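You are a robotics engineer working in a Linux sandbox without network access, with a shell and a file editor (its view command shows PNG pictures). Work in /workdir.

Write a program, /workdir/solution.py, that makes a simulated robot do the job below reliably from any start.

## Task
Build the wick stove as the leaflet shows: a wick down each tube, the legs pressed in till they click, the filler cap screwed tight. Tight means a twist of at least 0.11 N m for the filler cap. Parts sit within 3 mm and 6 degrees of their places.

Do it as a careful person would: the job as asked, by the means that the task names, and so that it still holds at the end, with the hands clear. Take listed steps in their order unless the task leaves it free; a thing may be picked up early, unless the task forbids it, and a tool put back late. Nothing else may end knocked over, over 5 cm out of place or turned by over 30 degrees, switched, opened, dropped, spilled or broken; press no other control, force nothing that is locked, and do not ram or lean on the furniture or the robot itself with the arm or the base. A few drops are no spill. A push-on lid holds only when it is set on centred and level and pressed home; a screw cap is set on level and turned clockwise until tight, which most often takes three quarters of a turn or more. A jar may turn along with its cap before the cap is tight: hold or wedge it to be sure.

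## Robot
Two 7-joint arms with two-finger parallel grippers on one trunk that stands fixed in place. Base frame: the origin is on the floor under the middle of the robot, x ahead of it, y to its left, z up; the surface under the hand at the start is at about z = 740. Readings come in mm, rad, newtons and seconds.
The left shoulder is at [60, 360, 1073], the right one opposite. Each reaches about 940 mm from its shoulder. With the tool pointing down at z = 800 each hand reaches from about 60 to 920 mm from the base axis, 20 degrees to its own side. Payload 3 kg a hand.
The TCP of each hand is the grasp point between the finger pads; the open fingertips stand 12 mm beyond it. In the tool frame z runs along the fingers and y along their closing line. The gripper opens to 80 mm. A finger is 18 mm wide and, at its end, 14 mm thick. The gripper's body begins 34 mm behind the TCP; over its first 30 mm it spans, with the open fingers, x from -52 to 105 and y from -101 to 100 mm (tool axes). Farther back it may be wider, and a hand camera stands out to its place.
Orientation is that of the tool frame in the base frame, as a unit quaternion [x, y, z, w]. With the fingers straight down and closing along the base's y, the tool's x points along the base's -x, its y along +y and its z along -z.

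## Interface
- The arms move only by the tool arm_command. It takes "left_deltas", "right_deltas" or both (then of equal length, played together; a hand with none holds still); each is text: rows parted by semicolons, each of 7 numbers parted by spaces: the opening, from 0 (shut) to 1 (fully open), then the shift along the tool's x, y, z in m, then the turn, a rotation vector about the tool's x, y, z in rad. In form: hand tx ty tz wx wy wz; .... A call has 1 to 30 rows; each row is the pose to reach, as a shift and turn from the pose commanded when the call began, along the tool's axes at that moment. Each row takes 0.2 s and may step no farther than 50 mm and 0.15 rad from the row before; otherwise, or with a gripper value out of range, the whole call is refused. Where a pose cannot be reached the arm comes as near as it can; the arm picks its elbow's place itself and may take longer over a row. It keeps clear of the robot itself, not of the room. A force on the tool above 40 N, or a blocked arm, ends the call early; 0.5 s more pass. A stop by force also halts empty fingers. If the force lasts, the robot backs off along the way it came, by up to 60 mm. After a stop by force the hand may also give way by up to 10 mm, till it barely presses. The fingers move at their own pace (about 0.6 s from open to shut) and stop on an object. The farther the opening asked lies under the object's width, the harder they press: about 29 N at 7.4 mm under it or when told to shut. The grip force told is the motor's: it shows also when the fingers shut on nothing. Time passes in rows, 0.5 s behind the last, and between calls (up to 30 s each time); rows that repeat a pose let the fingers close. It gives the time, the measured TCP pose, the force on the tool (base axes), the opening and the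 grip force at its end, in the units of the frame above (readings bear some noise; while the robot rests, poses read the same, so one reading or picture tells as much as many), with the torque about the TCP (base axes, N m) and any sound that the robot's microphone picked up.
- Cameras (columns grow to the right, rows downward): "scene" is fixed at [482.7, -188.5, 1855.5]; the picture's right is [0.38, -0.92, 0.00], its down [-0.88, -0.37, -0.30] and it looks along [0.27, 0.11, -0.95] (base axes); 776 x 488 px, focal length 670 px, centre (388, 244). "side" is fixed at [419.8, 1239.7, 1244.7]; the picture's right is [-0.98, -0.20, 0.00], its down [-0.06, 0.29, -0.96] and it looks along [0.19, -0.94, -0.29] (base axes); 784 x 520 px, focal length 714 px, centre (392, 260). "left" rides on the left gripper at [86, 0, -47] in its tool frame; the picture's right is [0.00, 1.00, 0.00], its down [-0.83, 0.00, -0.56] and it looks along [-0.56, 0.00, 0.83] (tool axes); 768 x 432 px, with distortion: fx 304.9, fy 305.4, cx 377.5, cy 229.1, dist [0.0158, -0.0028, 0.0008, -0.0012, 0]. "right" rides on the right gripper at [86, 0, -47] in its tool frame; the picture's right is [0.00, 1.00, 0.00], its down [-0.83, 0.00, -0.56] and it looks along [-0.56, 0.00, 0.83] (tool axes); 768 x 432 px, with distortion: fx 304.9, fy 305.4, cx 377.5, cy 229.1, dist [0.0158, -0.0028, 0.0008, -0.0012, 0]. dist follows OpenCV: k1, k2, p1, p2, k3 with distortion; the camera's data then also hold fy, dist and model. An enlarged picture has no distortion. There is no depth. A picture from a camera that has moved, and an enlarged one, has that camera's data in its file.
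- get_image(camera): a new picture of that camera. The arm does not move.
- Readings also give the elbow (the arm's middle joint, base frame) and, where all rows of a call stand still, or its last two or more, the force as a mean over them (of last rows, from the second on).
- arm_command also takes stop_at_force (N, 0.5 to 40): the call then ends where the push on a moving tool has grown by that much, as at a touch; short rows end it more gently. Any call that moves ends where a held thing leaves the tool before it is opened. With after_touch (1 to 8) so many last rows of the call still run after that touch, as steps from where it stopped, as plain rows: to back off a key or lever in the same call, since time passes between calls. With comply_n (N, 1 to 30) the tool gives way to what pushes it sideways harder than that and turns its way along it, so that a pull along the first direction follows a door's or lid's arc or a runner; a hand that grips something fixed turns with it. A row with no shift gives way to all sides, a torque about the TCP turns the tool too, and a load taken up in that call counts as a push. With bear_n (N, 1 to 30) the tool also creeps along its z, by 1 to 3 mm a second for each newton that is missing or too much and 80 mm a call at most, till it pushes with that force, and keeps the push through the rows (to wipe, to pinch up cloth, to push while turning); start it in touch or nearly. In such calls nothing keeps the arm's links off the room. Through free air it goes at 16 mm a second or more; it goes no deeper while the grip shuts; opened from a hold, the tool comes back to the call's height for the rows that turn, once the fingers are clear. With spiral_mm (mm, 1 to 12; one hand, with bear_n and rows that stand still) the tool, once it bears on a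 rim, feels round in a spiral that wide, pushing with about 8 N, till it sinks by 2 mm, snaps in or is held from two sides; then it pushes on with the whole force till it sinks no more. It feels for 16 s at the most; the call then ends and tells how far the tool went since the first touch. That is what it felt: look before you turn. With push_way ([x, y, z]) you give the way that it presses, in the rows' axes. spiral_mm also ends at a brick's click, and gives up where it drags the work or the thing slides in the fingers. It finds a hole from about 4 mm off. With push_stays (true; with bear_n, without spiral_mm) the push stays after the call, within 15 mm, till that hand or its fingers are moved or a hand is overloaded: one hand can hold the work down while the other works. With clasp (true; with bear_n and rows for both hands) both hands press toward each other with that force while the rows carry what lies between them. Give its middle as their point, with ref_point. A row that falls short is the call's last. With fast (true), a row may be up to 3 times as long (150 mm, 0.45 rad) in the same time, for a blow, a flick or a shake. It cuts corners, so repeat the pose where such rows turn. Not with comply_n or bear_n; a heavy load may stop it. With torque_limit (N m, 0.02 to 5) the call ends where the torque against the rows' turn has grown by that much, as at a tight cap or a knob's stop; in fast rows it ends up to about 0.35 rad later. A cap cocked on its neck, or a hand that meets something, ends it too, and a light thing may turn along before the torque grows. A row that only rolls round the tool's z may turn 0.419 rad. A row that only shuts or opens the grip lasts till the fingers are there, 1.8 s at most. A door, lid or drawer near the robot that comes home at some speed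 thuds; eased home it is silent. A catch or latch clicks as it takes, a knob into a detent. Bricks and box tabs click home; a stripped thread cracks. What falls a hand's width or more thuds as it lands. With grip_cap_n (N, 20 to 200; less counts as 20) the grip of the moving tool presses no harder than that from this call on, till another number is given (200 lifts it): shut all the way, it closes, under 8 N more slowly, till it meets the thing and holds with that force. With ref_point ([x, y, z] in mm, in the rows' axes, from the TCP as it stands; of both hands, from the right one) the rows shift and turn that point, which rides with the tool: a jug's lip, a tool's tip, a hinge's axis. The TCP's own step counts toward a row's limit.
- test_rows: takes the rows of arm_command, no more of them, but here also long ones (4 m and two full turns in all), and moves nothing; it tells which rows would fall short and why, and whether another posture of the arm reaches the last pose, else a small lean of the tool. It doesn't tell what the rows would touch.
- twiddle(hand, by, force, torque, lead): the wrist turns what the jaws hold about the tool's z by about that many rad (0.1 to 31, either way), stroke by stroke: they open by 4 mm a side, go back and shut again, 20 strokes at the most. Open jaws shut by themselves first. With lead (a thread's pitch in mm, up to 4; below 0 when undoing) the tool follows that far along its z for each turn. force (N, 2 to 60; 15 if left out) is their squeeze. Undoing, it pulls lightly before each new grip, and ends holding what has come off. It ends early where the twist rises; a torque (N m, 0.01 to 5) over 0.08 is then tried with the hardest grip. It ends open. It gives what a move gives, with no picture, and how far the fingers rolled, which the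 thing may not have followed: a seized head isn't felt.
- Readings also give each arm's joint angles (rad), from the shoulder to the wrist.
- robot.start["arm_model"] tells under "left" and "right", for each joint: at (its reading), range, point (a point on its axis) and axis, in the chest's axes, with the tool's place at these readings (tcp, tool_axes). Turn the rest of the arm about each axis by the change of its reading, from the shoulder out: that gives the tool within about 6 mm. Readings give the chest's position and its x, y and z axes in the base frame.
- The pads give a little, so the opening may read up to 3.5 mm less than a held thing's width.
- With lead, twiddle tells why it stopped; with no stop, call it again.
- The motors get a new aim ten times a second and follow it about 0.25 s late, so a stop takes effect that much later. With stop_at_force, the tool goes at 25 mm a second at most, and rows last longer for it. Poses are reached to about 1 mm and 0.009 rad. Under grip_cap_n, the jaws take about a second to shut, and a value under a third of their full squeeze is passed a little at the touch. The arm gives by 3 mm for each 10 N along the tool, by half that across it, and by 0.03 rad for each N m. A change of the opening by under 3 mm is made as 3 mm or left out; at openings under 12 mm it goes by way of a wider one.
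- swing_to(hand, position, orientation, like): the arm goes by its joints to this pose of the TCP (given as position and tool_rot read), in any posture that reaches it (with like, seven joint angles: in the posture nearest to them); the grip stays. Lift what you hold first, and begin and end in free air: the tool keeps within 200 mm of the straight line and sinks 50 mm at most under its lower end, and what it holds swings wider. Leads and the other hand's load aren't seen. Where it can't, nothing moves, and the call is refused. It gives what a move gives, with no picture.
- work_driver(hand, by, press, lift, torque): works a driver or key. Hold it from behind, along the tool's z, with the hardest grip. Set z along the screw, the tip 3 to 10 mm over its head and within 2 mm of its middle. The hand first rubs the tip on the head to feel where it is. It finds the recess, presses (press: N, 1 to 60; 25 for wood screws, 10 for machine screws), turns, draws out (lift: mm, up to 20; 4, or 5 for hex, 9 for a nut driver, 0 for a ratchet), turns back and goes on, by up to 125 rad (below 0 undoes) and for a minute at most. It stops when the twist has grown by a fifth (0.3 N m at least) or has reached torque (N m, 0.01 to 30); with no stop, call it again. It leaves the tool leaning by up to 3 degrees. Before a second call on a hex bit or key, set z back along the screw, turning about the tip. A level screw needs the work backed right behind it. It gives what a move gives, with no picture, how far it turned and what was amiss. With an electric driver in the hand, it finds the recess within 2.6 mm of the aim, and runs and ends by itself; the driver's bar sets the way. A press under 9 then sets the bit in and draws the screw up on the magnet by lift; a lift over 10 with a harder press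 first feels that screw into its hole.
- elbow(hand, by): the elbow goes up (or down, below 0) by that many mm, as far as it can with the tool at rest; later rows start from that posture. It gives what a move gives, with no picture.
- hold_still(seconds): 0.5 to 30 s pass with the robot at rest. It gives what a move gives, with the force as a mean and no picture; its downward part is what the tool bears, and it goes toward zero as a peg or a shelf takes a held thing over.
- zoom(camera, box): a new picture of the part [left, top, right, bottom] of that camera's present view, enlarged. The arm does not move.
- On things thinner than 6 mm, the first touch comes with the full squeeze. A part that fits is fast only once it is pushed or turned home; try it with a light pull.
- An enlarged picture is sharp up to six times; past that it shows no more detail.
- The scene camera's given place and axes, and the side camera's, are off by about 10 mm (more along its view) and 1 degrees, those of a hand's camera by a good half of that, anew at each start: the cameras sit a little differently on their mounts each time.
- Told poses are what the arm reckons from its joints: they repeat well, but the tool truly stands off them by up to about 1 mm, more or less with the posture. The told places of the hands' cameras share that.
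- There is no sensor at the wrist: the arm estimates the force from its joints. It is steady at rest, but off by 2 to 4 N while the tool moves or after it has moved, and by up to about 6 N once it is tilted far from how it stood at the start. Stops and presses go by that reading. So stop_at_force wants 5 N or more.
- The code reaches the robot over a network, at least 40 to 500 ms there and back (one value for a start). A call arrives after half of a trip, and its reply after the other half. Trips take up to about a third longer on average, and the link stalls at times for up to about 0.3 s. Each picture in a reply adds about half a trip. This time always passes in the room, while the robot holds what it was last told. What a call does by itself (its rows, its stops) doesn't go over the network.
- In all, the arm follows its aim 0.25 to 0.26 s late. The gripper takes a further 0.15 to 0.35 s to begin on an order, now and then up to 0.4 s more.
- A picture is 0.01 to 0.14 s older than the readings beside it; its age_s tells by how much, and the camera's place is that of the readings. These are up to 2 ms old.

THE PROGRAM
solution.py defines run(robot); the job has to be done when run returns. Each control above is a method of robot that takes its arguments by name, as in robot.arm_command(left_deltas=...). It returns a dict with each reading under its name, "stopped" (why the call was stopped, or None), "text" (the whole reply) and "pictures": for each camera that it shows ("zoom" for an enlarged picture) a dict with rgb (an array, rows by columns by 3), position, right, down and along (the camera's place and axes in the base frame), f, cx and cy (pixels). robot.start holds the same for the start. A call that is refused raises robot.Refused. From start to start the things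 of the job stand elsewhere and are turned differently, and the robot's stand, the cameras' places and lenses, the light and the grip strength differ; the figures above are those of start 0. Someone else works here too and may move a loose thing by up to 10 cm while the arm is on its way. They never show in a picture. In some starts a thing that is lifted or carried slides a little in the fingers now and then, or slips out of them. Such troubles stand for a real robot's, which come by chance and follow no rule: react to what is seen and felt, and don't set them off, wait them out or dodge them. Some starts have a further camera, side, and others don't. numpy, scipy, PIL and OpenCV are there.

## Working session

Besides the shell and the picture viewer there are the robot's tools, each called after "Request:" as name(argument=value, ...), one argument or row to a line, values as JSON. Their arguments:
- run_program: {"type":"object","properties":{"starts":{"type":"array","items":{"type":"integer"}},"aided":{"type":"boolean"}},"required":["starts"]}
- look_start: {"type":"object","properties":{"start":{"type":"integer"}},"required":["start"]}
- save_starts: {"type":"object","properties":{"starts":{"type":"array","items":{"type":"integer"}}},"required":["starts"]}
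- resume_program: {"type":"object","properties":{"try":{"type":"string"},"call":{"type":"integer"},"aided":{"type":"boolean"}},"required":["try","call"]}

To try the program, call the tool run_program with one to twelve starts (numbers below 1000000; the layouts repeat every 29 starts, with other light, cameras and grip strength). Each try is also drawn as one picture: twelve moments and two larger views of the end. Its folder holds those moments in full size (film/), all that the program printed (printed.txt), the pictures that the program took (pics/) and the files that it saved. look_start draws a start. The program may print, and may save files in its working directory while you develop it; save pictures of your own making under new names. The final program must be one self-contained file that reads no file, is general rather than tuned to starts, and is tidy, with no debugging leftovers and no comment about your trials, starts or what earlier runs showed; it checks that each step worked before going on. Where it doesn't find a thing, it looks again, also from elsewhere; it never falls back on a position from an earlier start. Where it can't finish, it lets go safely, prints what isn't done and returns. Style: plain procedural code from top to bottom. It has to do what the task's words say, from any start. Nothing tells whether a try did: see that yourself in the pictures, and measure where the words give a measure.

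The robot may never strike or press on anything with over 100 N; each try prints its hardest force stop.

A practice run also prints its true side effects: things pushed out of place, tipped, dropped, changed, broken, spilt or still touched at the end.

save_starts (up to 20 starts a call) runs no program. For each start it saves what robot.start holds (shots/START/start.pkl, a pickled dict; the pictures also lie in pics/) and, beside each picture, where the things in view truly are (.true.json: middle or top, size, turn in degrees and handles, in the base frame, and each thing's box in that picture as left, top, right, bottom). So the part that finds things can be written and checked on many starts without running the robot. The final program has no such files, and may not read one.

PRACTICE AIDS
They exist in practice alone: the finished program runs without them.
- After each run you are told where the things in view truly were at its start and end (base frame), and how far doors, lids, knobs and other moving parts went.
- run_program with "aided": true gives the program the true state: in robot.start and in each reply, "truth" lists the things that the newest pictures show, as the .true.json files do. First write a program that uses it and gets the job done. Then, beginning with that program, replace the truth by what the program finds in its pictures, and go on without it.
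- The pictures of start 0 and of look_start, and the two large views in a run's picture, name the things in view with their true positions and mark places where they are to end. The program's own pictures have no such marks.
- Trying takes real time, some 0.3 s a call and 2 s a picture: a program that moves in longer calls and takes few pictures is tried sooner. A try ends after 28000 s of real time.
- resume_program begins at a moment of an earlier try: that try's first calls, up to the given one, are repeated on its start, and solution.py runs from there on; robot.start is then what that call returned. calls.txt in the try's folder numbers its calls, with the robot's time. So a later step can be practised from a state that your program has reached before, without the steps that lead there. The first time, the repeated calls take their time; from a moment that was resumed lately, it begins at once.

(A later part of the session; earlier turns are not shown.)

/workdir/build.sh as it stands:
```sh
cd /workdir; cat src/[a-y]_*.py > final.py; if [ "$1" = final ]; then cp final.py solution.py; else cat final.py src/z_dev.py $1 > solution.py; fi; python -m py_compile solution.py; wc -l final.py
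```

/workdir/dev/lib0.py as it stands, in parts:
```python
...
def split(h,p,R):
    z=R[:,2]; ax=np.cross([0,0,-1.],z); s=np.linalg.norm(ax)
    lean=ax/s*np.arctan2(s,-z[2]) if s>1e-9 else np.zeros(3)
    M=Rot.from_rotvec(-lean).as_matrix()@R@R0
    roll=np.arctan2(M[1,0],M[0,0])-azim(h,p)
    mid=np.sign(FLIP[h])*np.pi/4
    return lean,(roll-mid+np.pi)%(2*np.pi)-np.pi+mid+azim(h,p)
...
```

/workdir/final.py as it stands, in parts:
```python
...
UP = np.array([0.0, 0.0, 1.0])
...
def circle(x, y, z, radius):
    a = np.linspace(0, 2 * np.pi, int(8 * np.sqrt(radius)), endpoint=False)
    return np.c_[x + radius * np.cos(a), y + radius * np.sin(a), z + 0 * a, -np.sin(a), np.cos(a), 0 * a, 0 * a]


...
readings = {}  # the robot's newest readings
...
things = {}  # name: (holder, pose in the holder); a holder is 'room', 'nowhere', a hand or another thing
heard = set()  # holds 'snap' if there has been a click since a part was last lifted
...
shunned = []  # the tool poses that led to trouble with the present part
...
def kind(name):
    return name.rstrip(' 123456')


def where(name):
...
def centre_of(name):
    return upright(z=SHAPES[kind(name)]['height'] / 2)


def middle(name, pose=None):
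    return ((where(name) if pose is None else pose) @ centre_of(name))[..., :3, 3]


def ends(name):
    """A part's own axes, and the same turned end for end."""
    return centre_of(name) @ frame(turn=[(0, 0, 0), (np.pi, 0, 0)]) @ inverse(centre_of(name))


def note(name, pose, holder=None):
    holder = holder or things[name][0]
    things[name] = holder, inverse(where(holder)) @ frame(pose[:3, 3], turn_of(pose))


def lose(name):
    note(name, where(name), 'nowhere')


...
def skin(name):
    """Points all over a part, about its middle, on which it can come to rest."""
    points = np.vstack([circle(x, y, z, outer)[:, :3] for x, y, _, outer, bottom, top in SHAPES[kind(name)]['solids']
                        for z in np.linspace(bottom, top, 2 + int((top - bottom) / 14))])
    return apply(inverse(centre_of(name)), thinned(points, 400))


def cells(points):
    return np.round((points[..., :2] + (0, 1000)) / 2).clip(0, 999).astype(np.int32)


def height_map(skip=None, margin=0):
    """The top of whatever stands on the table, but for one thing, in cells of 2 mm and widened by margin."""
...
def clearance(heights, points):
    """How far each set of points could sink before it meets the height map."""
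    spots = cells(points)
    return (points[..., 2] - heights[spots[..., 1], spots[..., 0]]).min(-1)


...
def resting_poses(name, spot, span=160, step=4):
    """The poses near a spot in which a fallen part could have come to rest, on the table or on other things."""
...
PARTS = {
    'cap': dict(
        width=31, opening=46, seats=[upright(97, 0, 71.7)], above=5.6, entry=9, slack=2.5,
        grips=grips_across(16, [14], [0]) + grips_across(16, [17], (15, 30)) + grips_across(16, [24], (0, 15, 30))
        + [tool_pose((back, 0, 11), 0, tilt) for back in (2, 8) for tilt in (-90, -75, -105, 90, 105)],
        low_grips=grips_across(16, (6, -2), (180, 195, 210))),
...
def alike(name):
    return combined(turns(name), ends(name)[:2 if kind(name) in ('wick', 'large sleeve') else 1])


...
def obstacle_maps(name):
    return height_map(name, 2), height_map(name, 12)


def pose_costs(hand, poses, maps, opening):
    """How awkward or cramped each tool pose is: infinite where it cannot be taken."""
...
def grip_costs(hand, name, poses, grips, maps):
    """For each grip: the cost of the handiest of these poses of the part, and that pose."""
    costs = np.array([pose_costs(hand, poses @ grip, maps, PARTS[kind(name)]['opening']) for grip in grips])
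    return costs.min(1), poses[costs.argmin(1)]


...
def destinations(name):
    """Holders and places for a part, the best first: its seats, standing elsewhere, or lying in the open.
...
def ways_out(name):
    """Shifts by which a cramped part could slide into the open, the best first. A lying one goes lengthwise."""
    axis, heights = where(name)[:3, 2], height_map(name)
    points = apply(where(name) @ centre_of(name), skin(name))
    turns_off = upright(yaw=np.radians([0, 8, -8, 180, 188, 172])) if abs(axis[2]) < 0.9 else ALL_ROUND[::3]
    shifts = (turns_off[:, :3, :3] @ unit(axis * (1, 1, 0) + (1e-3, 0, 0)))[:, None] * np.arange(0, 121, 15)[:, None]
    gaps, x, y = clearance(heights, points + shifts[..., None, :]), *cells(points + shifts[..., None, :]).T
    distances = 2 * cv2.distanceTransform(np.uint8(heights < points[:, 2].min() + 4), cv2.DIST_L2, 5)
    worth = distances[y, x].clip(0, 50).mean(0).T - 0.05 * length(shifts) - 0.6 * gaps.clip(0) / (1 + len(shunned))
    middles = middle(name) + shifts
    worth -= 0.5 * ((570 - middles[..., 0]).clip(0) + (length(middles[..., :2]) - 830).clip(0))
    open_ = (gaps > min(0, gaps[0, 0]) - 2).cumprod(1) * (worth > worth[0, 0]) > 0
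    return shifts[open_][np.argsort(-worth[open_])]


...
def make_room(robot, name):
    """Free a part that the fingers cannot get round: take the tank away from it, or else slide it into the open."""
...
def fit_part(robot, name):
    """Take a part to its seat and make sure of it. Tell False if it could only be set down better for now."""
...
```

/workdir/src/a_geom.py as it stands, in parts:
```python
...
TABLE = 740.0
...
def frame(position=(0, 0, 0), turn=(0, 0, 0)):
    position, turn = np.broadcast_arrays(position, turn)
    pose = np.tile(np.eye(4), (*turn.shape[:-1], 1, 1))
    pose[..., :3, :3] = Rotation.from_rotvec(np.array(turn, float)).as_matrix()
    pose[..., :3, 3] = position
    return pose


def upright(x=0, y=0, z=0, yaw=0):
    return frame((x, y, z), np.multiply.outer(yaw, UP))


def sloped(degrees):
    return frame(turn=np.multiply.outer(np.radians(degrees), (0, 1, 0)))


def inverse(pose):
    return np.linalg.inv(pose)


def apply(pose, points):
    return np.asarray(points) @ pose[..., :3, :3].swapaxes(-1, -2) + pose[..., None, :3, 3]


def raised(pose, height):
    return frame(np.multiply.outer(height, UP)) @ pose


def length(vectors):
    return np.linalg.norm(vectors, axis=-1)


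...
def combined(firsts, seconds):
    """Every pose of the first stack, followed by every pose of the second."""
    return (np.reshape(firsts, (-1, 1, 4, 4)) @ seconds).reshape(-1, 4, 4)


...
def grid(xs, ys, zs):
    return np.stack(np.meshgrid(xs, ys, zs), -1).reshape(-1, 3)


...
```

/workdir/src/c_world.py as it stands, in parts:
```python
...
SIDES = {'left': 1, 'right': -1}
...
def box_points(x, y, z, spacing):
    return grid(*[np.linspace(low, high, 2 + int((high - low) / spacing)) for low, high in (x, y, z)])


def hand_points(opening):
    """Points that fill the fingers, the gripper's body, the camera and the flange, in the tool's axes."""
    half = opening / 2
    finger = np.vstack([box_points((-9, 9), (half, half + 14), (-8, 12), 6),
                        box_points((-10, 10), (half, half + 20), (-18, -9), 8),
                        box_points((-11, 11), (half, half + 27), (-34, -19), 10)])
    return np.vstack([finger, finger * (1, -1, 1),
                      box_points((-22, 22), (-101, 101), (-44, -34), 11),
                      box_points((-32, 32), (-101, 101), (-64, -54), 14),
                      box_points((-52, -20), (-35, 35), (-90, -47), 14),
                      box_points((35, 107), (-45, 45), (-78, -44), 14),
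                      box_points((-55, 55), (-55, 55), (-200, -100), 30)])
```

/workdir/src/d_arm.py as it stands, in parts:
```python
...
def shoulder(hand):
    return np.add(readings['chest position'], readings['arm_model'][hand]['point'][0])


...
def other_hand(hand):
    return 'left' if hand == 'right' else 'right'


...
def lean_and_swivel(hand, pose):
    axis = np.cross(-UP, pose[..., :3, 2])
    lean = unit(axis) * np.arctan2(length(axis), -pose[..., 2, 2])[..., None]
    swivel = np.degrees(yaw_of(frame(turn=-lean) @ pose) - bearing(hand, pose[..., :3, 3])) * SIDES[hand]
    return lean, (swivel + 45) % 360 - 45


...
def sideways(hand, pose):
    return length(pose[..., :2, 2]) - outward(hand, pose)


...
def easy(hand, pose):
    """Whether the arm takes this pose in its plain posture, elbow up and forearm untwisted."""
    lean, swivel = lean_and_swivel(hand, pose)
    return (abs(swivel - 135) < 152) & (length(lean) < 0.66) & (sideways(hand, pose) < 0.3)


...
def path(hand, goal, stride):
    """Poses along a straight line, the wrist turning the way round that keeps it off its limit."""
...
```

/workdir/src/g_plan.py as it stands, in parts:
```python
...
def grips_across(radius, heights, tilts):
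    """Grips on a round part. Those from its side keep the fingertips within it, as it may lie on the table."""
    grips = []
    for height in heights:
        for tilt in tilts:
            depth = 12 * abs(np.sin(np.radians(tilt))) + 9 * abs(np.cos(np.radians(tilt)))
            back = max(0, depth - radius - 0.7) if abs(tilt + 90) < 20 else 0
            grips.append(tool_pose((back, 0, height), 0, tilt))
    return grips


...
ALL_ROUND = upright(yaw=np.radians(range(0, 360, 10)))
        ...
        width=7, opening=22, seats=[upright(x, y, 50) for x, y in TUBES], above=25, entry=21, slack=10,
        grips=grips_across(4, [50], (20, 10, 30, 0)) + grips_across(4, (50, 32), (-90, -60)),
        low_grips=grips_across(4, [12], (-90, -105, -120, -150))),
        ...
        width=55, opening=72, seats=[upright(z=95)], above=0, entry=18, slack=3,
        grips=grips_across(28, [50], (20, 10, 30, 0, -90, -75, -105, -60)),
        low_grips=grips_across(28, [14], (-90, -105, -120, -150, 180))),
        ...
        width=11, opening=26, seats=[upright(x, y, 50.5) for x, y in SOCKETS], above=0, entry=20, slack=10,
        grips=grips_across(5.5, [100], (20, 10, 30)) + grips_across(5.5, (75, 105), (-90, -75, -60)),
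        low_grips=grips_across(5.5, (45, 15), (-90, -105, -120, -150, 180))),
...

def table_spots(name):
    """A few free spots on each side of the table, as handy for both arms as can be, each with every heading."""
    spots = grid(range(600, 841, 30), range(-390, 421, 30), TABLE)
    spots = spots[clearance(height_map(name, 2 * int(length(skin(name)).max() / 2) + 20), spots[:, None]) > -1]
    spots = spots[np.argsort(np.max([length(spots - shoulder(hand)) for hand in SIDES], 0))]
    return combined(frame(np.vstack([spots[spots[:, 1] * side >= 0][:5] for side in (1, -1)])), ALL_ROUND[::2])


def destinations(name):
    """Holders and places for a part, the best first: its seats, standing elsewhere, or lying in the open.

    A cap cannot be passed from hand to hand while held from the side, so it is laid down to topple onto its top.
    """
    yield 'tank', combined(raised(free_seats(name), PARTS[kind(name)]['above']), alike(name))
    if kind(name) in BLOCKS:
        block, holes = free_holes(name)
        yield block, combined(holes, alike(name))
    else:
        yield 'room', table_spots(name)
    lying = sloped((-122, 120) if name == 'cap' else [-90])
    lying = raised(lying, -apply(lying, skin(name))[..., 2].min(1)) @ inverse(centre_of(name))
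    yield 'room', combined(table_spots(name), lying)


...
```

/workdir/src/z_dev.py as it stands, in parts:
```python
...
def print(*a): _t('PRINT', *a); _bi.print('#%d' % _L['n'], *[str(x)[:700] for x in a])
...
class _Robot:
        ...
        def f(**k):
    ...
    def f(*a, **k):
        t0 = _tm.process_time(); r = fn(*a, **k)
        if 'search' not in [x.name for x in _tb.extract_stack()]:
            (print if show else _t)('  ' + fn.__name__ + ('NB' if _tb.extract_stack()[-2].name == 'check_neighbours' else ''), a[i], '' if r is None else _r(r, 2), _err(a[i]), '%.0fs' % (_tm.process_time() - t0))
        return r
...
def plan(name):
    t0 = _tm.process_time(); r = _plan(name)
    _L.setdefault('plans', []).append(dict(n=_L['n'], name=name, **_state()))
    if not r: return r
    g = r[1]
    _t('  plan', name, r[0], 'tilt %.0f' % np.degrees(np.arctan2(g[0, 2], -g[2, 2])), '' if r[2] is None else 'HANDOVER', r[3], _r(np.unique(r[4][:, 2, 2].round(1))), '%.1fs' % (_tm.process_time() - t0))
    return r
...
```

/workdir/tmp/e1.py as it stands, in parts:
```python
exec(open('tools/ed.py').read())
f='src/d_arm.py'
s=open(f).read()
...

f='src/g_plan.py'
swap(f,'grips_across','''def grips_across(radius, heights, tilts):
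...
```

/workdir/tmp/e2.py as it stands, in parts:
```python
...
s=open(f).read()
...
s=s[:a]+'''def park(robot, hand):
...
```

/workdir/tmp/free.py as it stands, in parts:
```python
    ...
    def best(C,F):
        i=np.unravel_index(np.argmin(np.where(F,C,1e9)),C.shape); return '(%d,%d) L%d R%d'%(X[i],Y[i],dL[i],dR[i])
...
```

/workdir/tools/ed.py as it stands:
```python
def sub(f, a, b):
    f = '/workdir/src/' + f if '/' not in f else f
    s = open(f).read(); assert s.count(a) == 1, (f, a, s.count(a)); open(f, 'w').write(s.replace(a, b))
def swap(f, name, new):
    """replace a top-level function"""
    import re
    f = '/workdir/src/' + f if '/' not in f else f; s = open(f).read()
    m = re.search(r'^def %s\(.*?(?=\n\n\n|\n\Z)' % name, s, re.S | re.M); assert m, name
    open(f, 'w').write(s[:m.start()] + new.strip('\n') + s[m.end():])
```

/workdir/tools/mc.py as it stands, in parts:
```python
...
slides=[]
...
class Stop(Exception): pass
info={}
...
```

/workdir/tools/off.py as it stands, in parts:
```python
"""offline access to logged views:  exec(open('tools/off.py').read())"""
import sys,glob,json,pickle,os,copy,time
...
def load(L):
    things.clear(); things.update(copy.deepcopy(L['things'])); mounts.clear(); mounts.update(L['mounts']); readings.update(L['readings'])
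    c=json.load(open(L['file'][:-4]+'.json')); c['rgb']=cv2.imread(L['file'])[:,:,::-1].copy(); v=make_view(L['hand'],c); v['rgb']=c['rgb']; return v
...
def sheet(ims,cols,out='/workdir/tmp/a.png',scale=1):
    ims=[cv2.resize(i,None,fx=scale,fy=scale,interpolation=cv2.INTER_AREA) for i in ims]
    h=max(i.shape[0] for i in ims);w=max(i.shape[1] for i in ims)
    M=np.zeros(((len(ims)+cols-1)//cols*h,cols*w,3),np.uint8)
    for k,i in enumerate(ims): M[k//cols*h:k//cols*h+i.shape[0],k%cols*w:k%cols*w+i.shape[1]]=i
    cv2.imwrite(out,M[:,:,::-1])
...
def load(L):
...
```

View /workdir/tmp/a.png

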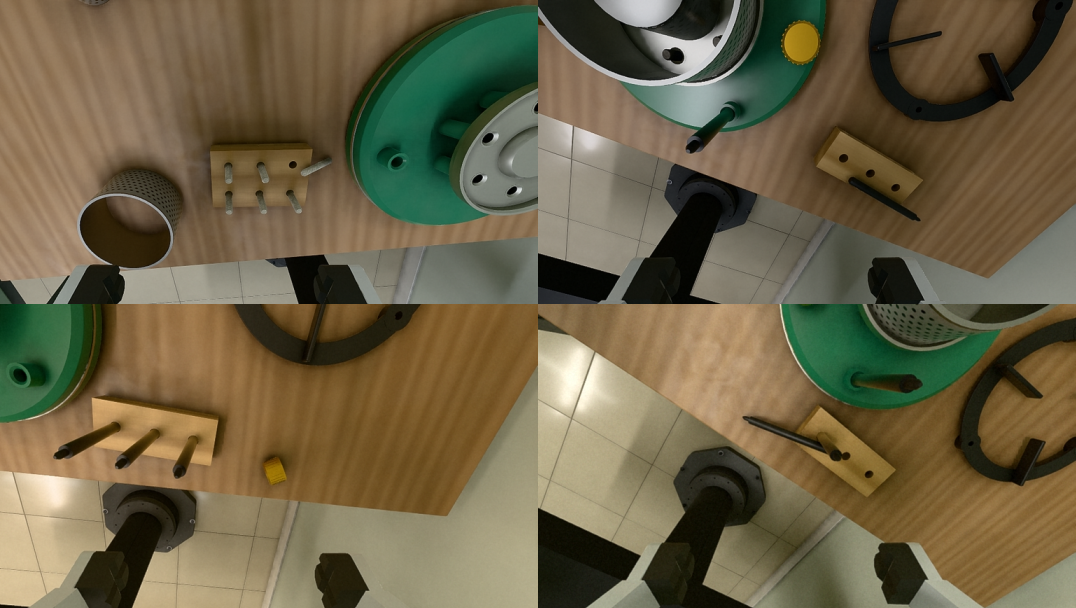

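```bash
cd /workdir && cat tools/mc.py; nproc
```

```text
# Monte Carlo of the planner alone, with ideal execution
import os; os.environ['OMP_NUM_THREADS']=os.environ['OPENBLAS_NUM_THREADS']='1'
import sys,pickle,glob,json; sys.path.insert(0,'/workdir')
import final as F, numpy as np, cv2, multiprocessing as mp
cv2.setNumThreads(1)
R=pickle.load(open('/workdir/runs/026_start94/plans.pkl','rb'))[0]['readings']
TN={'tank': 'stove tank', 'ring': 'pan ring', 'large sleeve': 'large burner sleeve', 'small sleeve': 'small burner sleeve','cap': 'filler cap', 'leg block': 'leg block', 'wick block': 'wick block'}
RAD={'tank':119,'ring':108,'large sleeve':57,'small sleeve':28,'cap':16}
def layout(i):
    T={}
    for f in glob.glob(f'/workdir/shots/{i}/pics/*.true.json'):
        d=json.load(open(f))
        for t in (d if isinstance(d,list) else d['things']): T[t['name']]=t
    return {n:[*T[v]['centre'][:2],np.radians(T[v]['yaw'])] for n,v in TN.items()}
def foot(n,p):
    if n in RAD: return np.c_[F.polar(RAD[n],np.arange(0,360,10))]+p[:2]
    x,y=(70,28) if n=='leg block' else (62,40)
    return F.apply(F.upright(p[0],p[1],0,p[2]),[(x,y,0),(-x,y,0),(-x,-y,0),(x,-y,0)])[:,:2]
def free(L,n,p):
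    a=foot(n,np.array(p)); c=a.mean(0); a=np.float32(a+F.unit(a-c)*12)
    if a[:,0].min()<520 or a[:,1].min()<-545 or a[:,0].max()>1020: return False
    return all(cv2.intersectConvexConvex(a,np.float32(foot(m,np.array(q))))[0]<=0 for m,q in L.items() if m!=n)
slides=[]
def slide_tank(robot,spot):
    s=F.plan_slide(spot,F.BOSS) or F.plan_slide(spot,F.SOCKET)
    if s: F.note('tank',s[3][-1]); slides.append(('B' if s[1] is F.BOSS else 'S')+str(len(F.held_by('tank'))))
    return bool(s)
F.slide_tank=slide_tank
def drag(robot,name):
    for shift in F.ways_out(name)[:30]:
        if F.plan_drag(name,shift): F.note(name,F.frame(shift)@F.where(name)); slides.append('D:'+name); return
    raise Stop('no drag')
F.drag=drag
class Stop(Exception): pass
info={}
def pick(robot,name):
    c=F.plan(name)
    for _ in range(4):
        if not c:
            F.make_room(None,name); F.note(name,F.where(name),'room'); c=F.plan(name)
    if not c: raise Stop('no grip')
    hand,grip,nxt,holder,places=c
    info.update(hand=F.other_hand(hand) if nxt is not None else hand,grip=grip if nxt is None else nxt); 
    if nxt is not None: slides.append('H:'+name)
    if holder!='tank': slides.append('R:'+name)
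    return hand,holder,places
def set_in(robot,hand,name,holder,places):
    costs=F.pose_costs(info['hand'],F.where(holder)@places@info['grip'],F.obstacle_maps(name),F.PARTS[F.kind(name)]['opening'])
    g=F.where(holder)@places[costs.argmin()]@info['grip']
    info['spare']=min(info['spare'],(round(-max(F.overreach(info['hand'],g),F.overreach(info['hand'],F.raised(g,70)))),name))
    info['tilt']+=F.length(g[:2,2])>0.45
    return places[costs.argmin()]
def leave(robot,hand,name,holder,place): F.things[name]=holder,place; F.heard.add('snap')
def sits(robot,name,seats): F.things[name]='tank',seats[0]; return True
def screw(robot):
    F.things['cap'] = 'tank', F.raised(F.PARTS['cap']['seats'][0], F.PARTS['cap']['above'])
    try: hand,sweep=F.grasp_on_tank(None,'cap',[F.cap_grips(s) for s in (np.pi/2,.9,.5)])
    except F.Trouble: raise Stop('no screw')
    if sweep<1.5: slides.append('sweep%.1f'%sweep)
    return True
F.pick,F.set_in,F.leave,F.sits,F.screw_cap,F.grasp=pick,set_in,leave,sits,screw,lambda *a:True
def one(seed):
    rng=np.random.default_rng(seed); L=layout(seed%15); slides.clear(); info.update(spare=(999,''),tilt=0)
    for n in ('tank','ring'): L[n][2]=rng.uniform(-np.pi,np.pi)
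    moved=rng.choice(list(L)+['tank','tank'])
    for n,amount in [(m,25) for m in L]+[(moved,100)]*(seed%2):
        for _ in range(50):
            p=[*(np.array(L[n][:2])+F.polar(rng.uniform(.4,1)*amount,rng.uniform(0,360))),L[n][2]]
            if free(L,n,p): L[n]=p; break
    F.readings.update(R); F.things.clear(); F.shunned.clear()
    F.things.update({n:('room',F.upright(p[0],p[1],740,p[2])) for n,p in L.items()})
    F.things.update({n:('wick block',F.upright(x,y,6)) for n,(x,y) in zip(F.WICKS,F.WICK_HOLES)})
    F.things.update({n:('leg block',F.upright(x,y,6)) for n,(x,y) in zip(F.LEGS,F.LEG_HOLES)})
    t0=F.where('tank')[:2,3].round().tolist()
    try:
        for name in F.ORDER:
            if not any(F.fit_part(None,name) for _ in range(3)): raise Stop('no seat')
    except Stop as e:
        return seed,False,str(e),name,F.middle(name).round().tolist(),str(moved)*(seed%2),t0,F.where('tank')[:2,3].round().tolist(),list(slides)
    return seed,True,list(slides),info['spare'],info['tilt']
if __name__=='__main__':
    import collections
    with mp.Pool() as P: out=P.map(one,eval(sys.argv[1]),1)
    for o in out:
        if not o[1]: print(o)
    ok=[o for o in out if o[1]]
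    print(len(ok),'of',len(out),collections.Counter(x for o in ok for x in o[2]).most_common(),'steep/try %.2f'%np.mean([o[4] for o in ok]))
2
```

```bash
cd /workdir && cat > tools/mcf.py <<'E'
# Monte Carlo of the planner on fallen parts, ideal execution.  usage: mcf.py N
import sys,os
exec(open('/workdir/tools/mc.py').read().split('def one(')[0])
import copy,time
def cases():
    C=[]; rng=np.random.default_rng(0)
    for run in sorted(glob.glob('/workdir/runs/032_*')+glob.glob('/workdir/runs/03[56]_*')):
        if not os.path.exists(run+'/plans.pkl'): continue
        seen=set(); want={'cap','wick %d'%rng.integers(1,7),'leg %d'%rng.integers(1,4)}|({'small sleeve'} if rng.random()<.4 else set())
        for P in pickle.load(open(run+'/plans.pkl','rb')):
            name=P['name']
            if name in seen or name not in want: continue
            seen.add(name); F.things.clear(); F.things.update(copy.deepcopy(P['things'])); F.readings.update(P['readings']); F.lose(name)
            c=F.middle(name); poses=F.resting_poses(name,c,72,4); m=F.middle(name,poses); d=F.length((m-c)[:,:2])
            lim={'wick':.7,'leg':.45}.get(F.kind(name),.01)
            poses=poses[(abs(poses[:,2,2])<lim)&(d<70)&(m[:,0]>560)]
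            H=F.height_map(name); k=0
            for p in poses[rng.permutation(len(poses))[:400]]:
                g=F.clearance(H,F.apply(p@F.centre_of(name),F.skin(name)))
                if g>-4 and k<2:
                    k+=1; F.note(name,F.raised(np.float64(p),-g),'room'); C.append((os.path.basename(run),name,copy.deepcopy(F.things),P['readings']))
    return C
if not os.path.exists('/workdir/tmp/fallen.pkl'): pickle.dump(cases(),open('/workdir/tmp/fallen.pkl','wb'))
C=pickle.load(open('/workdir/tmp/fallen.pkl','rb'))
def leave(robot,hand,name,holder,place):
    if name=='cap' and place[2,2]<-0.3: place=F.upright(*F.middle(name,place)[:2],740)@F.ends(name)[1]
    F.things[name]=holder,place; F.heard.add('snap')
F.leave=leave
def pick(robot,name):
    c=F.plan(name)
    if not c:
        F.make_room(None,name); F.note(name,F.where(name),'room'); raise Stop('cramped')
    hand,grip,nxt,holder,places=c
    info.update(hand=F.other_hand(hand) if nxt is not None else hand,grip=grip if nxt is None else nxt)
    info['side']=max(info['side'],float(F.sideways(hand,F.where(name)@grip)))
    slides.append('H'*(nxt is not None)+holder[0])
    return hand,holder,places
F.pick=pick
def one(i):
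    run,name,T,R=C[i]; F.things.clear(); F.things.update(copy.deepcopy(T)); F.readings.update(R); F.shunned[:]=[np.eye(4)]; slides.clear(); info.update(spare=(999,''),tilt=0,side=0)
    at=F.middle(name).round().astype(int).tolist(),F.where(name)[:3,2].round(1).tolist()
    for _ in range(10):
        try:
            if F.fit_part(None,name): return i,True,name,at,' '.join(s.split(':')[0] for s in slides),info['side']
        except Stop as e:
            F.shunned.append(np.eye(4))
            if str(e)!='cramped': slides.append('X')
            if slides[-3:]==['X']*3: break
    return i,False,name,at,' '.join(s.split(':')[0] for s in slides),run
if __name__=='__main__':
    import collections
    with mp.Pool() as P: out=P.map(one,eval(sys.argv[1]) if sys.argv[1:] else range(len(C)),1)
    for o in out:
        if not o[1] or sys.argv[1:]: print(*o)
    for k in ('cap','wick','leg','small sleeve'):
        O=[o for o in out if F.kind(o[2])==k]; print(k,sum(o[1] for o in O),'of',len(O),collections.Counter(o[4] for o in O if o[1]).most_common(7),'side>.3:',sum(o[1] and o[5]>.3 for o in O))
E
time timeout 570 python tools/mcf.py
```

```text
11 False wick 6 ([737, 115, 744], [-0.4, 0.9, 0.0]) D X X X 032_start117
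12 False leg 2 ([650, -377, 773], [0.9, 0.2, -0.3]) D X X X 032_start117
15 False cap ([606, -336, 756], [-0.8, -0.6, 0.0]) D X X X 032_start118
18 False leg 1 ([573, -288, 769], [-0.6, -0.7, -0.4]) X X X 032_start118
22 False wick 2 ([622, 233, 770], [1.0, -0.1, 0.0]) r r r r r r r r r r 032_start119
30 False leg 2 ([610, -378, 779], [-0.2, -0.9, -0.3]) r r r r r r r r r r 032_start120
31 False leg 2 ([598, -366, 776], [-0.9, 0.4, 0.0]) r r r r r r r r r r 032_start120
34 False wick 1 ([575, 273, 770], [0.9, 0.4, 0.0]) X X X 032_start121
38 False cap ([577, -201, 786], [0.6, -0.8, 0.0]) X X X 032_start122
39 False cap ([561, -153, 756], [0.8, -0.6, 0.0]) X X X 032_start122
42 False small sleeve ([922, 287, 768], [-0.8, 0.6, 0.0]) X X X 032_start122
43 False small sleeve ([870, 343, 768], [1.0, 0.1, 0.0]) X X X 032_start122
44 False leg 2 ([649, -221, 770], [0.8, -0.5, -0.4]) X X X 032_start122
48 False wick 2 ([754, 415, 744], [-0.9, 0.4, 0.0]) X X X 032_start128
49 False wick 2 ([682, 455, 744], [-0.1, -1.0, 0.0]) X X X 032_start128
51 False leg 2 ([593, -202, 776], [-0.7, -0.7, 0.0]) X X X 032_start128
54 False wick 1 ([629, 172, 770], [-0.7, 0.7, 0.0]) D X X X 032_start129
55 False wick 1 ([713, 136, 744], [-0.6, -0.8, 0.0]) B1 X X X 032_start129
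64 False cap ([563, -146, 756], [0.5, 0.9, 0.0]) D X X X 032_start93
65 False cap ([595, -198, 786], [-1.0, -0.3, 0.0]) X X X 032_start93
69 False leg 2 ([621, -157, 776], [0.6, 0.8, 0.0]) X X X 032_start93
88 False leg 1 ([669, -356, 769], [0.9, -0.2, -0.3]) X X X 035_start33
89 False leg 1 ([593, -428, 746], [0.7, -0.7, 0.0]) r r r r r r r r r r 035_start33
90 False cap ([701, -124, 756], [-0.9, -0.5, 0.0]) X X X 035_start38
96 False leg 2 ([560, -177, 767], [-0.7, -0.6, -0.4]) X X X 035_start38
115 False wick 1 ([756, 212, 744], [0.7, -0.7, 0.0]) X X X 035_start46
123 False leg 1 ([655, -264, 746], [-0.6, -0.8, 0.0]) D X X X 035_start47
129 False leg 1 ([630, -269, 776], [0.1, -1.0, 0.0]) X X X 035_start50
130 False cap ([603, -405, 756], [-0.7, 0.7, 0.0]) X X X 036_start31
131 False cap ([579, -437, 756], [-0.7, 0.7, 0.0]) X X X 036_start31
132 False wick 3 ([669, 183, 744], [-0.4, 0.9, 0.0]) X X X 036_start31
134 False leg 1 ([652, -272, 772], [-0.9, -0.2, 0.3]) D X X X 036_start31
135 False leg 1 ([648, -316, 746], [1.0, 0.3, 0.0]) X X X 036_start31
143 False leg 1 ([669, -343, 769], [0.7, -0.7, -0.4]) X X X 036_start33
144 False cap ([602, -161, 786], [0.7, -0.7, 0.0]) X X X 036_start35
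158 False cap ([698, -201, 756], [-0.3, 1.0, 0.0]) B0 X X X 036_start39
162 False small sleeve ([676, 379, 768], [-0.5, 0.9, 0.0]) D X X X 036_start39
165 False leg 3 ([608, -264, 776], [-0.9, -0.5, 0.0]) X X X 036_start39
168 False wick 6 ([751, 328, 744], [-0.5, 0.9, 0.0]) X X X 036_start41
171 False leg 1 ([562, -196, 778], [-0.4, -0.9, -0.1]) X X X 036_start41
175 False wick 3 ([710, 194, 744], [0.3, 1.0, 0.0]) X X X 036_start42
182 False leg 1 ([625, -297, 776], [-0.6, -0.8, 0.0]) D X X X 036_start50
cap 46 of 56 [('r Ht', 26), ('B0 r Ht', 10), ('D r Ht', 5), ('r Ht sweep0.9', 4), ('B0 D r Ht', 1)] side>.3: 0
wick 45 of 56 [('Ht', 35), ('D Ht', 7), ('r Ht', 2), ('D r Ht', 1)] side>.3: 0
leg 38 of 56 [('Ht', 25), ('r Ht', 8), ('S10 Ht', 2), ('S10 D Ht', 1), ('D r Ht', 1), ('D Ht', 1)] side>.3: 0
small sleeve 13 of 16 [('Ht', 10), ('r Ht', 3)] side>.3: 0
real	4m59.273s
user	8m57.517s
sys	0m4.403s
```

```bash
cd /workdir && cp -r src src_v3 && cat > tmp/e.py <<'E'
exec(open('tools/ed.py').read())
sub('src/c_world.py','''                      box_points((-52, -20), (-35, 35), (-90, -47), 14),
                      box_points((35, 107), (-45, 45), (-78, -44), 14),
''','''                      box_points((-52, -20), (-25, 25), (-90, -47), 14),
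                      box_points((40, 70), (-7, 7), (-95, -62), 14),
                      box_points((80, 118), (-17, 17), (-78, -42), 12),
''')
sub('src/d_arm.py','''    """Whether the arm takes this pose in its plain posture, elbow up and forearm untwisted."""
    lean, swivel = lean_and_swivel(hand, pose)
    return (abs(swivel - 135) < 152) & (length(lean) < 0.66) & (sideways(hand, pose) < 0.3)
''','''    """Whether the arm takes this pose elbow up and with little twist; more is allowed after repeated trouble."""
    (lean, swivel), limit = lean_and_swivel(hand, pose), 0.6 if len(shunned) > 1 else 0.3
    return (abs(swivel - 135) < 152) & (length(lean) < 0.66) & (sideways(hand, pose) < limit)
''')
swap('src/g_plan.py','table_spots','''def table_spots(name, slopes, margin):
    """Places for a part at these slopes, with a free margin: those on each side of the table that suit both arms best."""
    spots, attitudes = grid(range(600, 841, 30), range(-420, 421, 30), TABLE), combined(ALL_ROUND[::2], sloped(slopes))
    spots = spots[np.argsort(np.max([length(spots - shoulder(hand)) for hand in SIDES], 0))]
    places = combined(frame(spots), raised(attitudes, -apply(attitudes, skin(name))[..., 2].min(1)))
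    places = places[clearance(height_map(name, margin), apply(places, skin(name)).clip(max=(2000, 2000, TABLE))) > -1]
    return np.vstack([places[places[:, 1, 3] * side > 0][:100] for side in (1, -1)]) @ inverse(centre_of(name))
''')
sub('src/g_plan.py','''        yield 'room', table_spots(name)
    lying = sloped((-122, 120) if name == 'cap' else [-90])
    lying = raised(lying, -apply(lying, skin(name))[..., 2].min(1)) @ inverse(centre_of(name))
    yield 'room', combined(table_spots(name), lying)
''','''        yield 'room', table_spots(name, [0], 25)
    for margin in (50, 20):
        yield 'room', table_spots(name, (-122, 120) if name == 'cap' else (-90, 90), margin)
''')
sub('src/g_plan.py','grips_across(4, (50, 32), (-90, -60))','grips_across(4, (50, 32), (-90, -60, 60))')
sub('src/g_plan.py','grips_across(5.5, (75, 105), (-90, -75, -60)),','grips_across(5.5, (75, 105), (-90, -75, -60, -105))\n        + grips_across(5.5, (60, 105, 15), (90, 70, 110)),')
sub('src/g_plan.py','''back = max(0, depth - radius - 0.7) if abs(tilt + 90) < 20 else 0''','''back = max(0, depth - radius - 0.7) * -np.sign(tilt) if abs(abs(tilt) - 90) < 25 else 0''')
sub('src/g_plan.py','(20, 10, 30, 0, -90, -75, -105, -60)','(20, 10, 30, 0, -90, -75, -105, -60, 90, 60)')
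E
python tmp/e.py; bash build.sh; time timeout 570 python tools/mcf.py "[11,12,15,18,22,30,31,34,38,39,42,43,44,48,49,51,54,55,64,65,69,88,89,90,96,115,123,129,130,131,132,134,135,143,144,158,162,165,168,171,175,182]" | cut -c1-130
```

```text
1524 final.py
11 False wick 6 ([737, 115, 744], [-0.4, 0.9, 0.0]) D X X X 032_start117
12 True leg 2 ([650, -377, 773], [0.9, 0.2, -0.3]) r Ht 0.2115805156298723
15 False cap ([606, -336, 756], [-0.8, -0.6, 0.0]) D X X X 032_start118
18 True leg 1 ([573, -288, 769], [-0.6, -0.7, -0.4]) r Ht 0.014306317640451871
22 False wick 2 ([622, 233, 770], [1.0, -0.1, 0.0]) r r r r r r r r r r 032_start119
30 False leg 2 ([610, -378, 779], [-0.2, -0.9, -0.3]) r r r r r r r r r r 032_start120
31 False leg 2 ([598, -366, 776], [-0.9, 0.4, 0.0]) r r r r r r r r r r 032_start120
34 False wick 1 ([575, 273, 770], [0.9, 0.4, 0.0]) X X X 032_start121
38 False cap ([577, -201, 786], [0.6, -0.8, 0.0]) X X X 032_start122
39 False cap ([561, -153, 756], [0.8, -0.6, 0.0]) X X X 032_start122
42 False small sleeve ([922, 287, 768], [-0.8, 0.6, 0.0]) X X X 032_start122
43 True small sleeve ([870, 343, 768], [1.0, 0.1, 0.0]) r Ht 0.0028636328572685388
44 True leg 2 ([649, -221, 770], [0.8, -0.5, -0.4]) r Ht 0.12955315362090816
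48 False wick 2 ([754, 415, 744], [-0.9, 0.4, 0.0]) X X X 032_start128
49 False wick 2 ([682, 455, 744], [-0.1, -1.0, 0.0]) X X X 032_start128
51 True leg 2 ([593, -202, 776], [-0.7, -0.7, 0.0]) r Ht 4.0494221537828757e-16
54 False wick 1 ([629, 172, 770], [-0.7, 0.7, 0.0]) D X X X 032_start129
55 False wick 1 ([713, 136, 744], [-0.6, -0.8, 0.0]) B1 X X X 032_start129
64 False cap ([563, -146, 756], [0.5, 0.9, 0.0]) D D X X X 032_start93
65 False cap ([595, -198, 786], [-1.0, -0.3, 0.0]) X X X 032_start93
69 True leg 2 ([621, -157, 776], [0.6, 0.8, 0.0]) r Ht 3.37610435659029e-16
88 False leg 1 ([669, -356, 769], [0.9, -0.2, -0.3]) r r r r r r r r r r 035_start33
89 True leg 1 ([593, -428, 746], [0.7, -0.7, 0.0]) r Ht 7.515054197591727e-16
90 True cap ([701, -124, 756], [-0.9, -0.5, 0.0]) r Ht 1.2579741405543946e-16
96 True leg 2 ([560, -177, 767], [-0.7, -0.6, -0.4]) Ht 0.0410580686353865
115 False wick 1 ([756, 212, 744], [0.7, -0.7, 0.0]) X X X 035_start46
123 False leg 1 ([655, -264, 746], [-0.6, -0.8, 0.0]) D X X X 035_start47
129 True leg 1 ([630, -269, 776], [0.1, -1.0, 0.0]) r Ht 4.953994138670085e-16
130 True cap ([603, -405, 756], [-0.7, 0.7, 0.0]) r Ht 5.120396211080084e-16
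131 True cap ([579, -437, 756], [-0.7, 0.7, 0.0]) r Ht 5.120396211080084e-16
132 True wick 3 ([669, 183, 744], [-0.4, 0.9, 0.0]) r Ht 5.861287098444743e-16
134 True leg 1 ([652, -272, 772], [-0.9, -0.2, 0.3]) r r r Ht 0.2875760340934969
135 True leg 1 ([648, -316, 746], [1.0, 0.3, 0.0]) r Ht 4.965295831280355e-16
143 True leg 1 ([669, -343, 769], [0.7, -0.7, -0.4]) r Ht 0.07501662597219513
144 False cap ([602, -161, 786], [0.7, -0.7, 0.0]) X X X 036_start35
158 True cap ([698, -201, 756], [-0.3, 1.0, 0.0]) B0 r Ht 0.4805818013851269
162 True small sleeve ([676, 379, 768], [-0.5, 0.9, 0.0]) r Ht 5.08064219113079e-16
165 True leg 3 ([608, -264, 776], [-0.9, -0.5, 0.0]) r Ht 0.22862088089937982
168 False wick 6 ([751, 328, 744], [-0.5, 0.9, 0.0]) D X X X 036_start41
171 True leg 1 ([562, -196, 778], [-0.4, -0.9, -0.1]) r Ht 0.07989083194529345
175 False wick 3 ([710, 194, 744], [0.3, 1.0, 0.0]) X X X 036_start42
182 True leg 1 ([625, -297, 776], [-0.6, -0.8, 0.0]) r Ht 2.2622355667380853e-16
cap 4 of 10 [('r Ht', 3), ('B0 r Ht', 1)] side>.3: 1
wick 1 of 11 [('r Ht', 1)] side>.3: 0
leg 14 of 18 [('r Ht', 12), ('Ht', 1), ('r r r Ht', 1)] side>.3: 0
small sleeve 2 of 3 [('r Ht', 2)] side>.3: 0
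real	1m52.207s
user	3m24.032s
sys	0m8.551s
```

```bash
cd /workdir && cat > tools/drawf.py <<'E'
exec(open('tools/off.py').read())
C=pickle.load(open('tmp/fallen.pkl','rb')); ims=[]
for i in eval(sys.argv[1]):
    run,name,T,R=C[i]; things.clear(); things.update(T); readings.update(R)
    H=height_map(name); im=np.uint8(np.dstack([((H-740)*1.5+50*(H>741)).clip(0,255)]*3))
    for p in cells(apply(where(name)@centre_of(name),skin(name))): cv2.circle(im,tuple(p.tolist()),1,(255,80,0),-1)
    im[:,270]=(0,0,255)
    c=cells(middle(name)); s=cv2.getRectSubPix(im,(200,200),(float(c[0]),float(c[1])))[::-1].copy()
    cv2.putText(s,'%d %s'%(i,name),(3,14),0,.5,(0,255,255),1); s[0]=s[:,0]=255; ims.append(s)
sheet(ims,7)
E
python tools/drawf.py "[11,15,22,30,31,34,38,39,42,48,49,54,55,64,65,88,115,123,144,168,175]"
```

```text
(no output)
```

View /workdir/tmp/a.png

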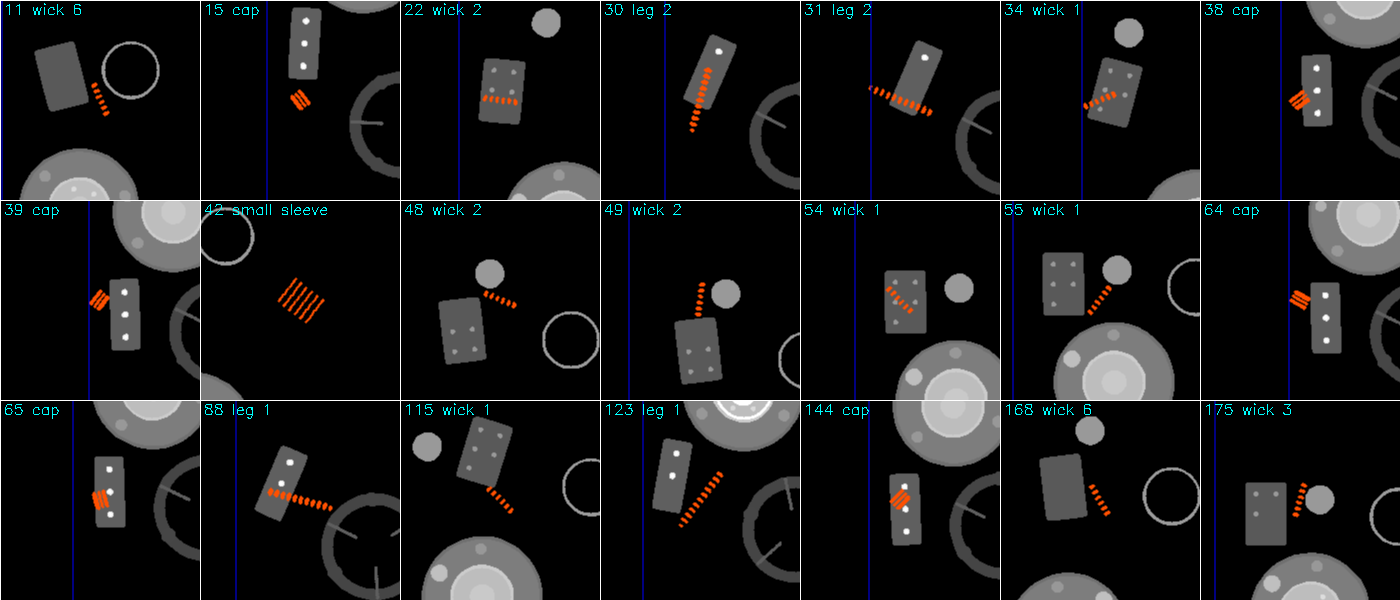

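```bash
cd /workdir && cat > tmp/v.py <<'E'
import sys; sys.argv=sys.argv[:1]
exec(open('tools/mcf.py').read().split("if __name__")[0])
for i in (22,30,88):
    run,name,T,R=C[i]; F.things.clear(); F.things.update(copy.deepcopy(T)); F.readings.update(R); F.shunned[:]=[np.eye(4)]; slides.clear(); info.update(spare=(999,''),tilt=0,side=0)
    print(i,name,'tank',F.middle('tank').round())
    for k in range(2):
        F.fit_part(None,name); print(' laid',info['hand'],F.middle(name).round(),F.where(name)[:3,2].round(1))
        part, maps = F.PARTS[F.kind(name)], F.obstacle_maps(name)
        grips=part['grips']+part['low_grips']; f=lambda c:np.nonzero(c<np.inf)[0].tolist()
        for hand in F.SIDES:
            print('  ',hand,len(part['grips']),'take',f(F.grip_costs(hand, name, F.where(name) @ F.alike(name), grips, maps)[0]),[(holder,f(F.grip_costs(hand, name, F.where(holder) @ places, grips, maps)[0])) for holder,places in list(F.destinations(name))[:2]])
E
python tmp/v.py
```

```text
22 wick 2 tank [749. -11. 792.]
 laid left [750. 210. 744.] [-0.9  0.3  0. ]
   left 10 take [4, 7] [('tank', [0, 1, 2, 3, 13]), ('wick block', [0, 1, 2, 3, 13])]
   right 10 take [] [('tank', [0, 1, 2, 3, 13]), ('wick block', [])]
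 laid left [750. 210. 744.] [-0.9  0.3  0. ]
   left 10 take [4, 7] [('tank', [0, 1, 2, 3, 13]), ('wick block', [0, 1, 2, 3, 13])]
   right 10 take [] [('tank', [0, 1, 2, 3, 13]), ('wick block', [])]
30 leg 2 tank [737. -44. 792.]
 laid right [ 840. -270.  746.] [-1.  0.  0.]
   left 20 take [] [('tank', [0, 1, 2]), ('leg block', [])]
   right 20 take [3, 4, 7, 8, 12, 14, 18] [('tank', [0, 1, 2]), ('leg block', [0, 1, 2])]
 laid right [ 840. -270.  746.] [-1.  0.  0.]
   left 20 take [] [('tank', [0, 1, 2]), ('leg block', [])]
   right 20 take [3, 4, 7, 8, 12, 14, 18] [('tank', [0, 1, 2]), ('leg block', [0, 1, 2])]
88 leg 1 tank [724.  16. 792.]
 laid right [ 720. -210.  746.] [ 0.9 -0.3  0. ]
   left 20 take [] [('tank', [0, 1, 2]), ('leg block', [])]
   right 20 take [3, 7, 10, 14, 16] [('tank', [0, 1, 2]), ('leg block', [0, 1, 2])]
 laid right [ 600. -180.  746.] [-1.  0.  0.]
   left 20 take [3, 4, 7, 8, 11, 12, 14, 15] [('tank', [0, 1, 2]), ('leg block', [])]
   right 20 take [3, 4, 7, 8, 11, 12, 14, 15] [('tank', [0, 1, 2]), ('leg block', [0, 1, 2])]
```

```bash
cd /workdir && cat > tmp/e.py <<'E'
exec(open('tools/ed.py').read())
swap('src/g_plan.py','table_spots','''def table_spots(name, slopes, next_grips=()):
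    """Free places for a part at these slopes that leave room for its next grips: on each side, the handiest few."""
    spots, attitudes = grid(range(600, 841, 30), range(-420, 421, 30), TABLE), combined(ALL_ROUND[::2], sloped(slopes))
    spots = spots[np.argsort(np.max([length(spots - shoulder(hand)) for hand in SIDES], 0))]
    places = combined(frame(spots), raised(attitudes, -apply(attitudes, skin(name))[..., 2].min(1)))
    shadows = apply(places, skin(name)) * (1, 1, 0) + TABLE * UP
    places, maps = places[clearance(height_map(name, 24), shadows) > -1] @ inverse(centre_of(name)), obstacle_maps(name)
    for grip in next_grips:
        places = places[np.min([pose_costs(hand, places @ turn @ grip, maps, PARTS[kind(name)]['opening'])
                                for hand in SIDES for turn in ALL_ROUND[::18]], 0) < 50]
    return np.vstack([places[places[:, 1, 3] * side > 0][:100] for side in (1, -1)])
''')
sub('src/g_plan.py','''        yield 'room', table_spots(name, [0], 25)
    for margin in (50, 20):
        yield 'room', table_spots(name, (-122, 120) if name == 'cap' else (-90, 90), margin)
''','''        yield 'room', table_spots(name, [0])
    if name == 'cap':
        yield 'room', table_spots(name, (-122, 120))
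    else:
        yield 'room', table_spots(name, (-90, 90), PARTS[kind(name)]['low_grips'][:1])
''')
sub('src/g_plan.py','''    distances = 2 * cv2.distanceTransform(np.uint8(heights < points[:, 2].min() + 4), cv2.DIST_L2, 5)
    worth = distances[y, x].clip(0, 50).mean(0).T - 0.05 * length(shifts) - 0.6 * gaps.clip(0) / (1 + len(shunned))
''','''    low, tall = (2 * cv2.distanceTransform(np.uint8(heights < points[:, 2].min() + z), cv2.DIST_L2, 5) for z in (4, 40))
    room = low.clip(0, 50) + tall.clip(0, 115) / 2
    worth = room[y, x].mean(0).T - 0.05 * length(shifts) - 0.6 * gaps.clip(0) / (1 + len(shunned))
''')
E
python tmp/e.py; bash build.sh; awk 'length>120' final.py; time timeout 570 python tools/mcf.py | cut -c1-170
```

```text
1531 final.py
11 False wick 6 ([737, 115, 744], [-0.4, 0.9, 0.0]) D X X X 032_start117
34 False wick 1 ([575, 273, 770], [0.9, 0.4, 0.0]) X X X 032_start121
38 False cap ([577, -201, 786], [0.6, -0.8, 0.0]) X X X 032_start122
39 False cap ([561, -153, 756], [0.8, -0.6, 0.0]) X X X 032_start122
42 False small sleeve ([922, 287, 768], [-0.8, 0.6, 0.0]) X X X 032_start122
48 False wick 2 ([754, 415, 744], [-0.9, 0.4, 0.0]) X X X 032_start128
49 False wick 2 ([682, 455, 744], [-0.1, -1.0, 0.0]) X X X 032_start128
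54 False wick 1 ([629, 172, 770], [-0.7, 0.7, 0.0]) D X X X 032_start129
55 False wick 1 ([713, 136, 744], [-0.6, -0.8, 0.0]) B1 X X X 032_start129
65 False cap ([595, -198, 786], [-1.0, -0.3, 0.0]) X X X 032_start93
115 False wick 1 ([756, 212, 744], [0.7, -0.7, 0.0]) X X X 035_start46
144 False cap ([602, -161, 786], [0.7, -0.7, 0.0]) X X X 036_start35
168 False wick 6 ([751, 328, 744], [-0.5, 0.9, 0.0]) D X X X 036_start41
175 False wick 3 ([710, 194, 744], [0.3, 1.0, 0.0]) X X X 036_start42
cap 52 of 56 [('r Ht', 26), ('B0 r Ht', 12), ('D r Ht', 6), ('r Ht sweep0.9', 4), ('X r Ht', 3), ('B0 D r Ht', 1)] side>.3: 9
wick 47 of 56 [('Ht', 35), ('D Ht', 7), ('r Ht', 4), ('D r Ht', 1)] side>.3: 0
leg 56 of 56 [('Ht', 29), ('r Ht', 23), ('S10 Ht', 2), ('D Ht', 1), ('D r Ht', 1)] side>.3: 1
small sleeve 15 of 16 [('Ht', 10), ('r Ht', 5)] side>.3: 0
real	3m11.037s
user	5m52.287s
sys	0m11.695s
```

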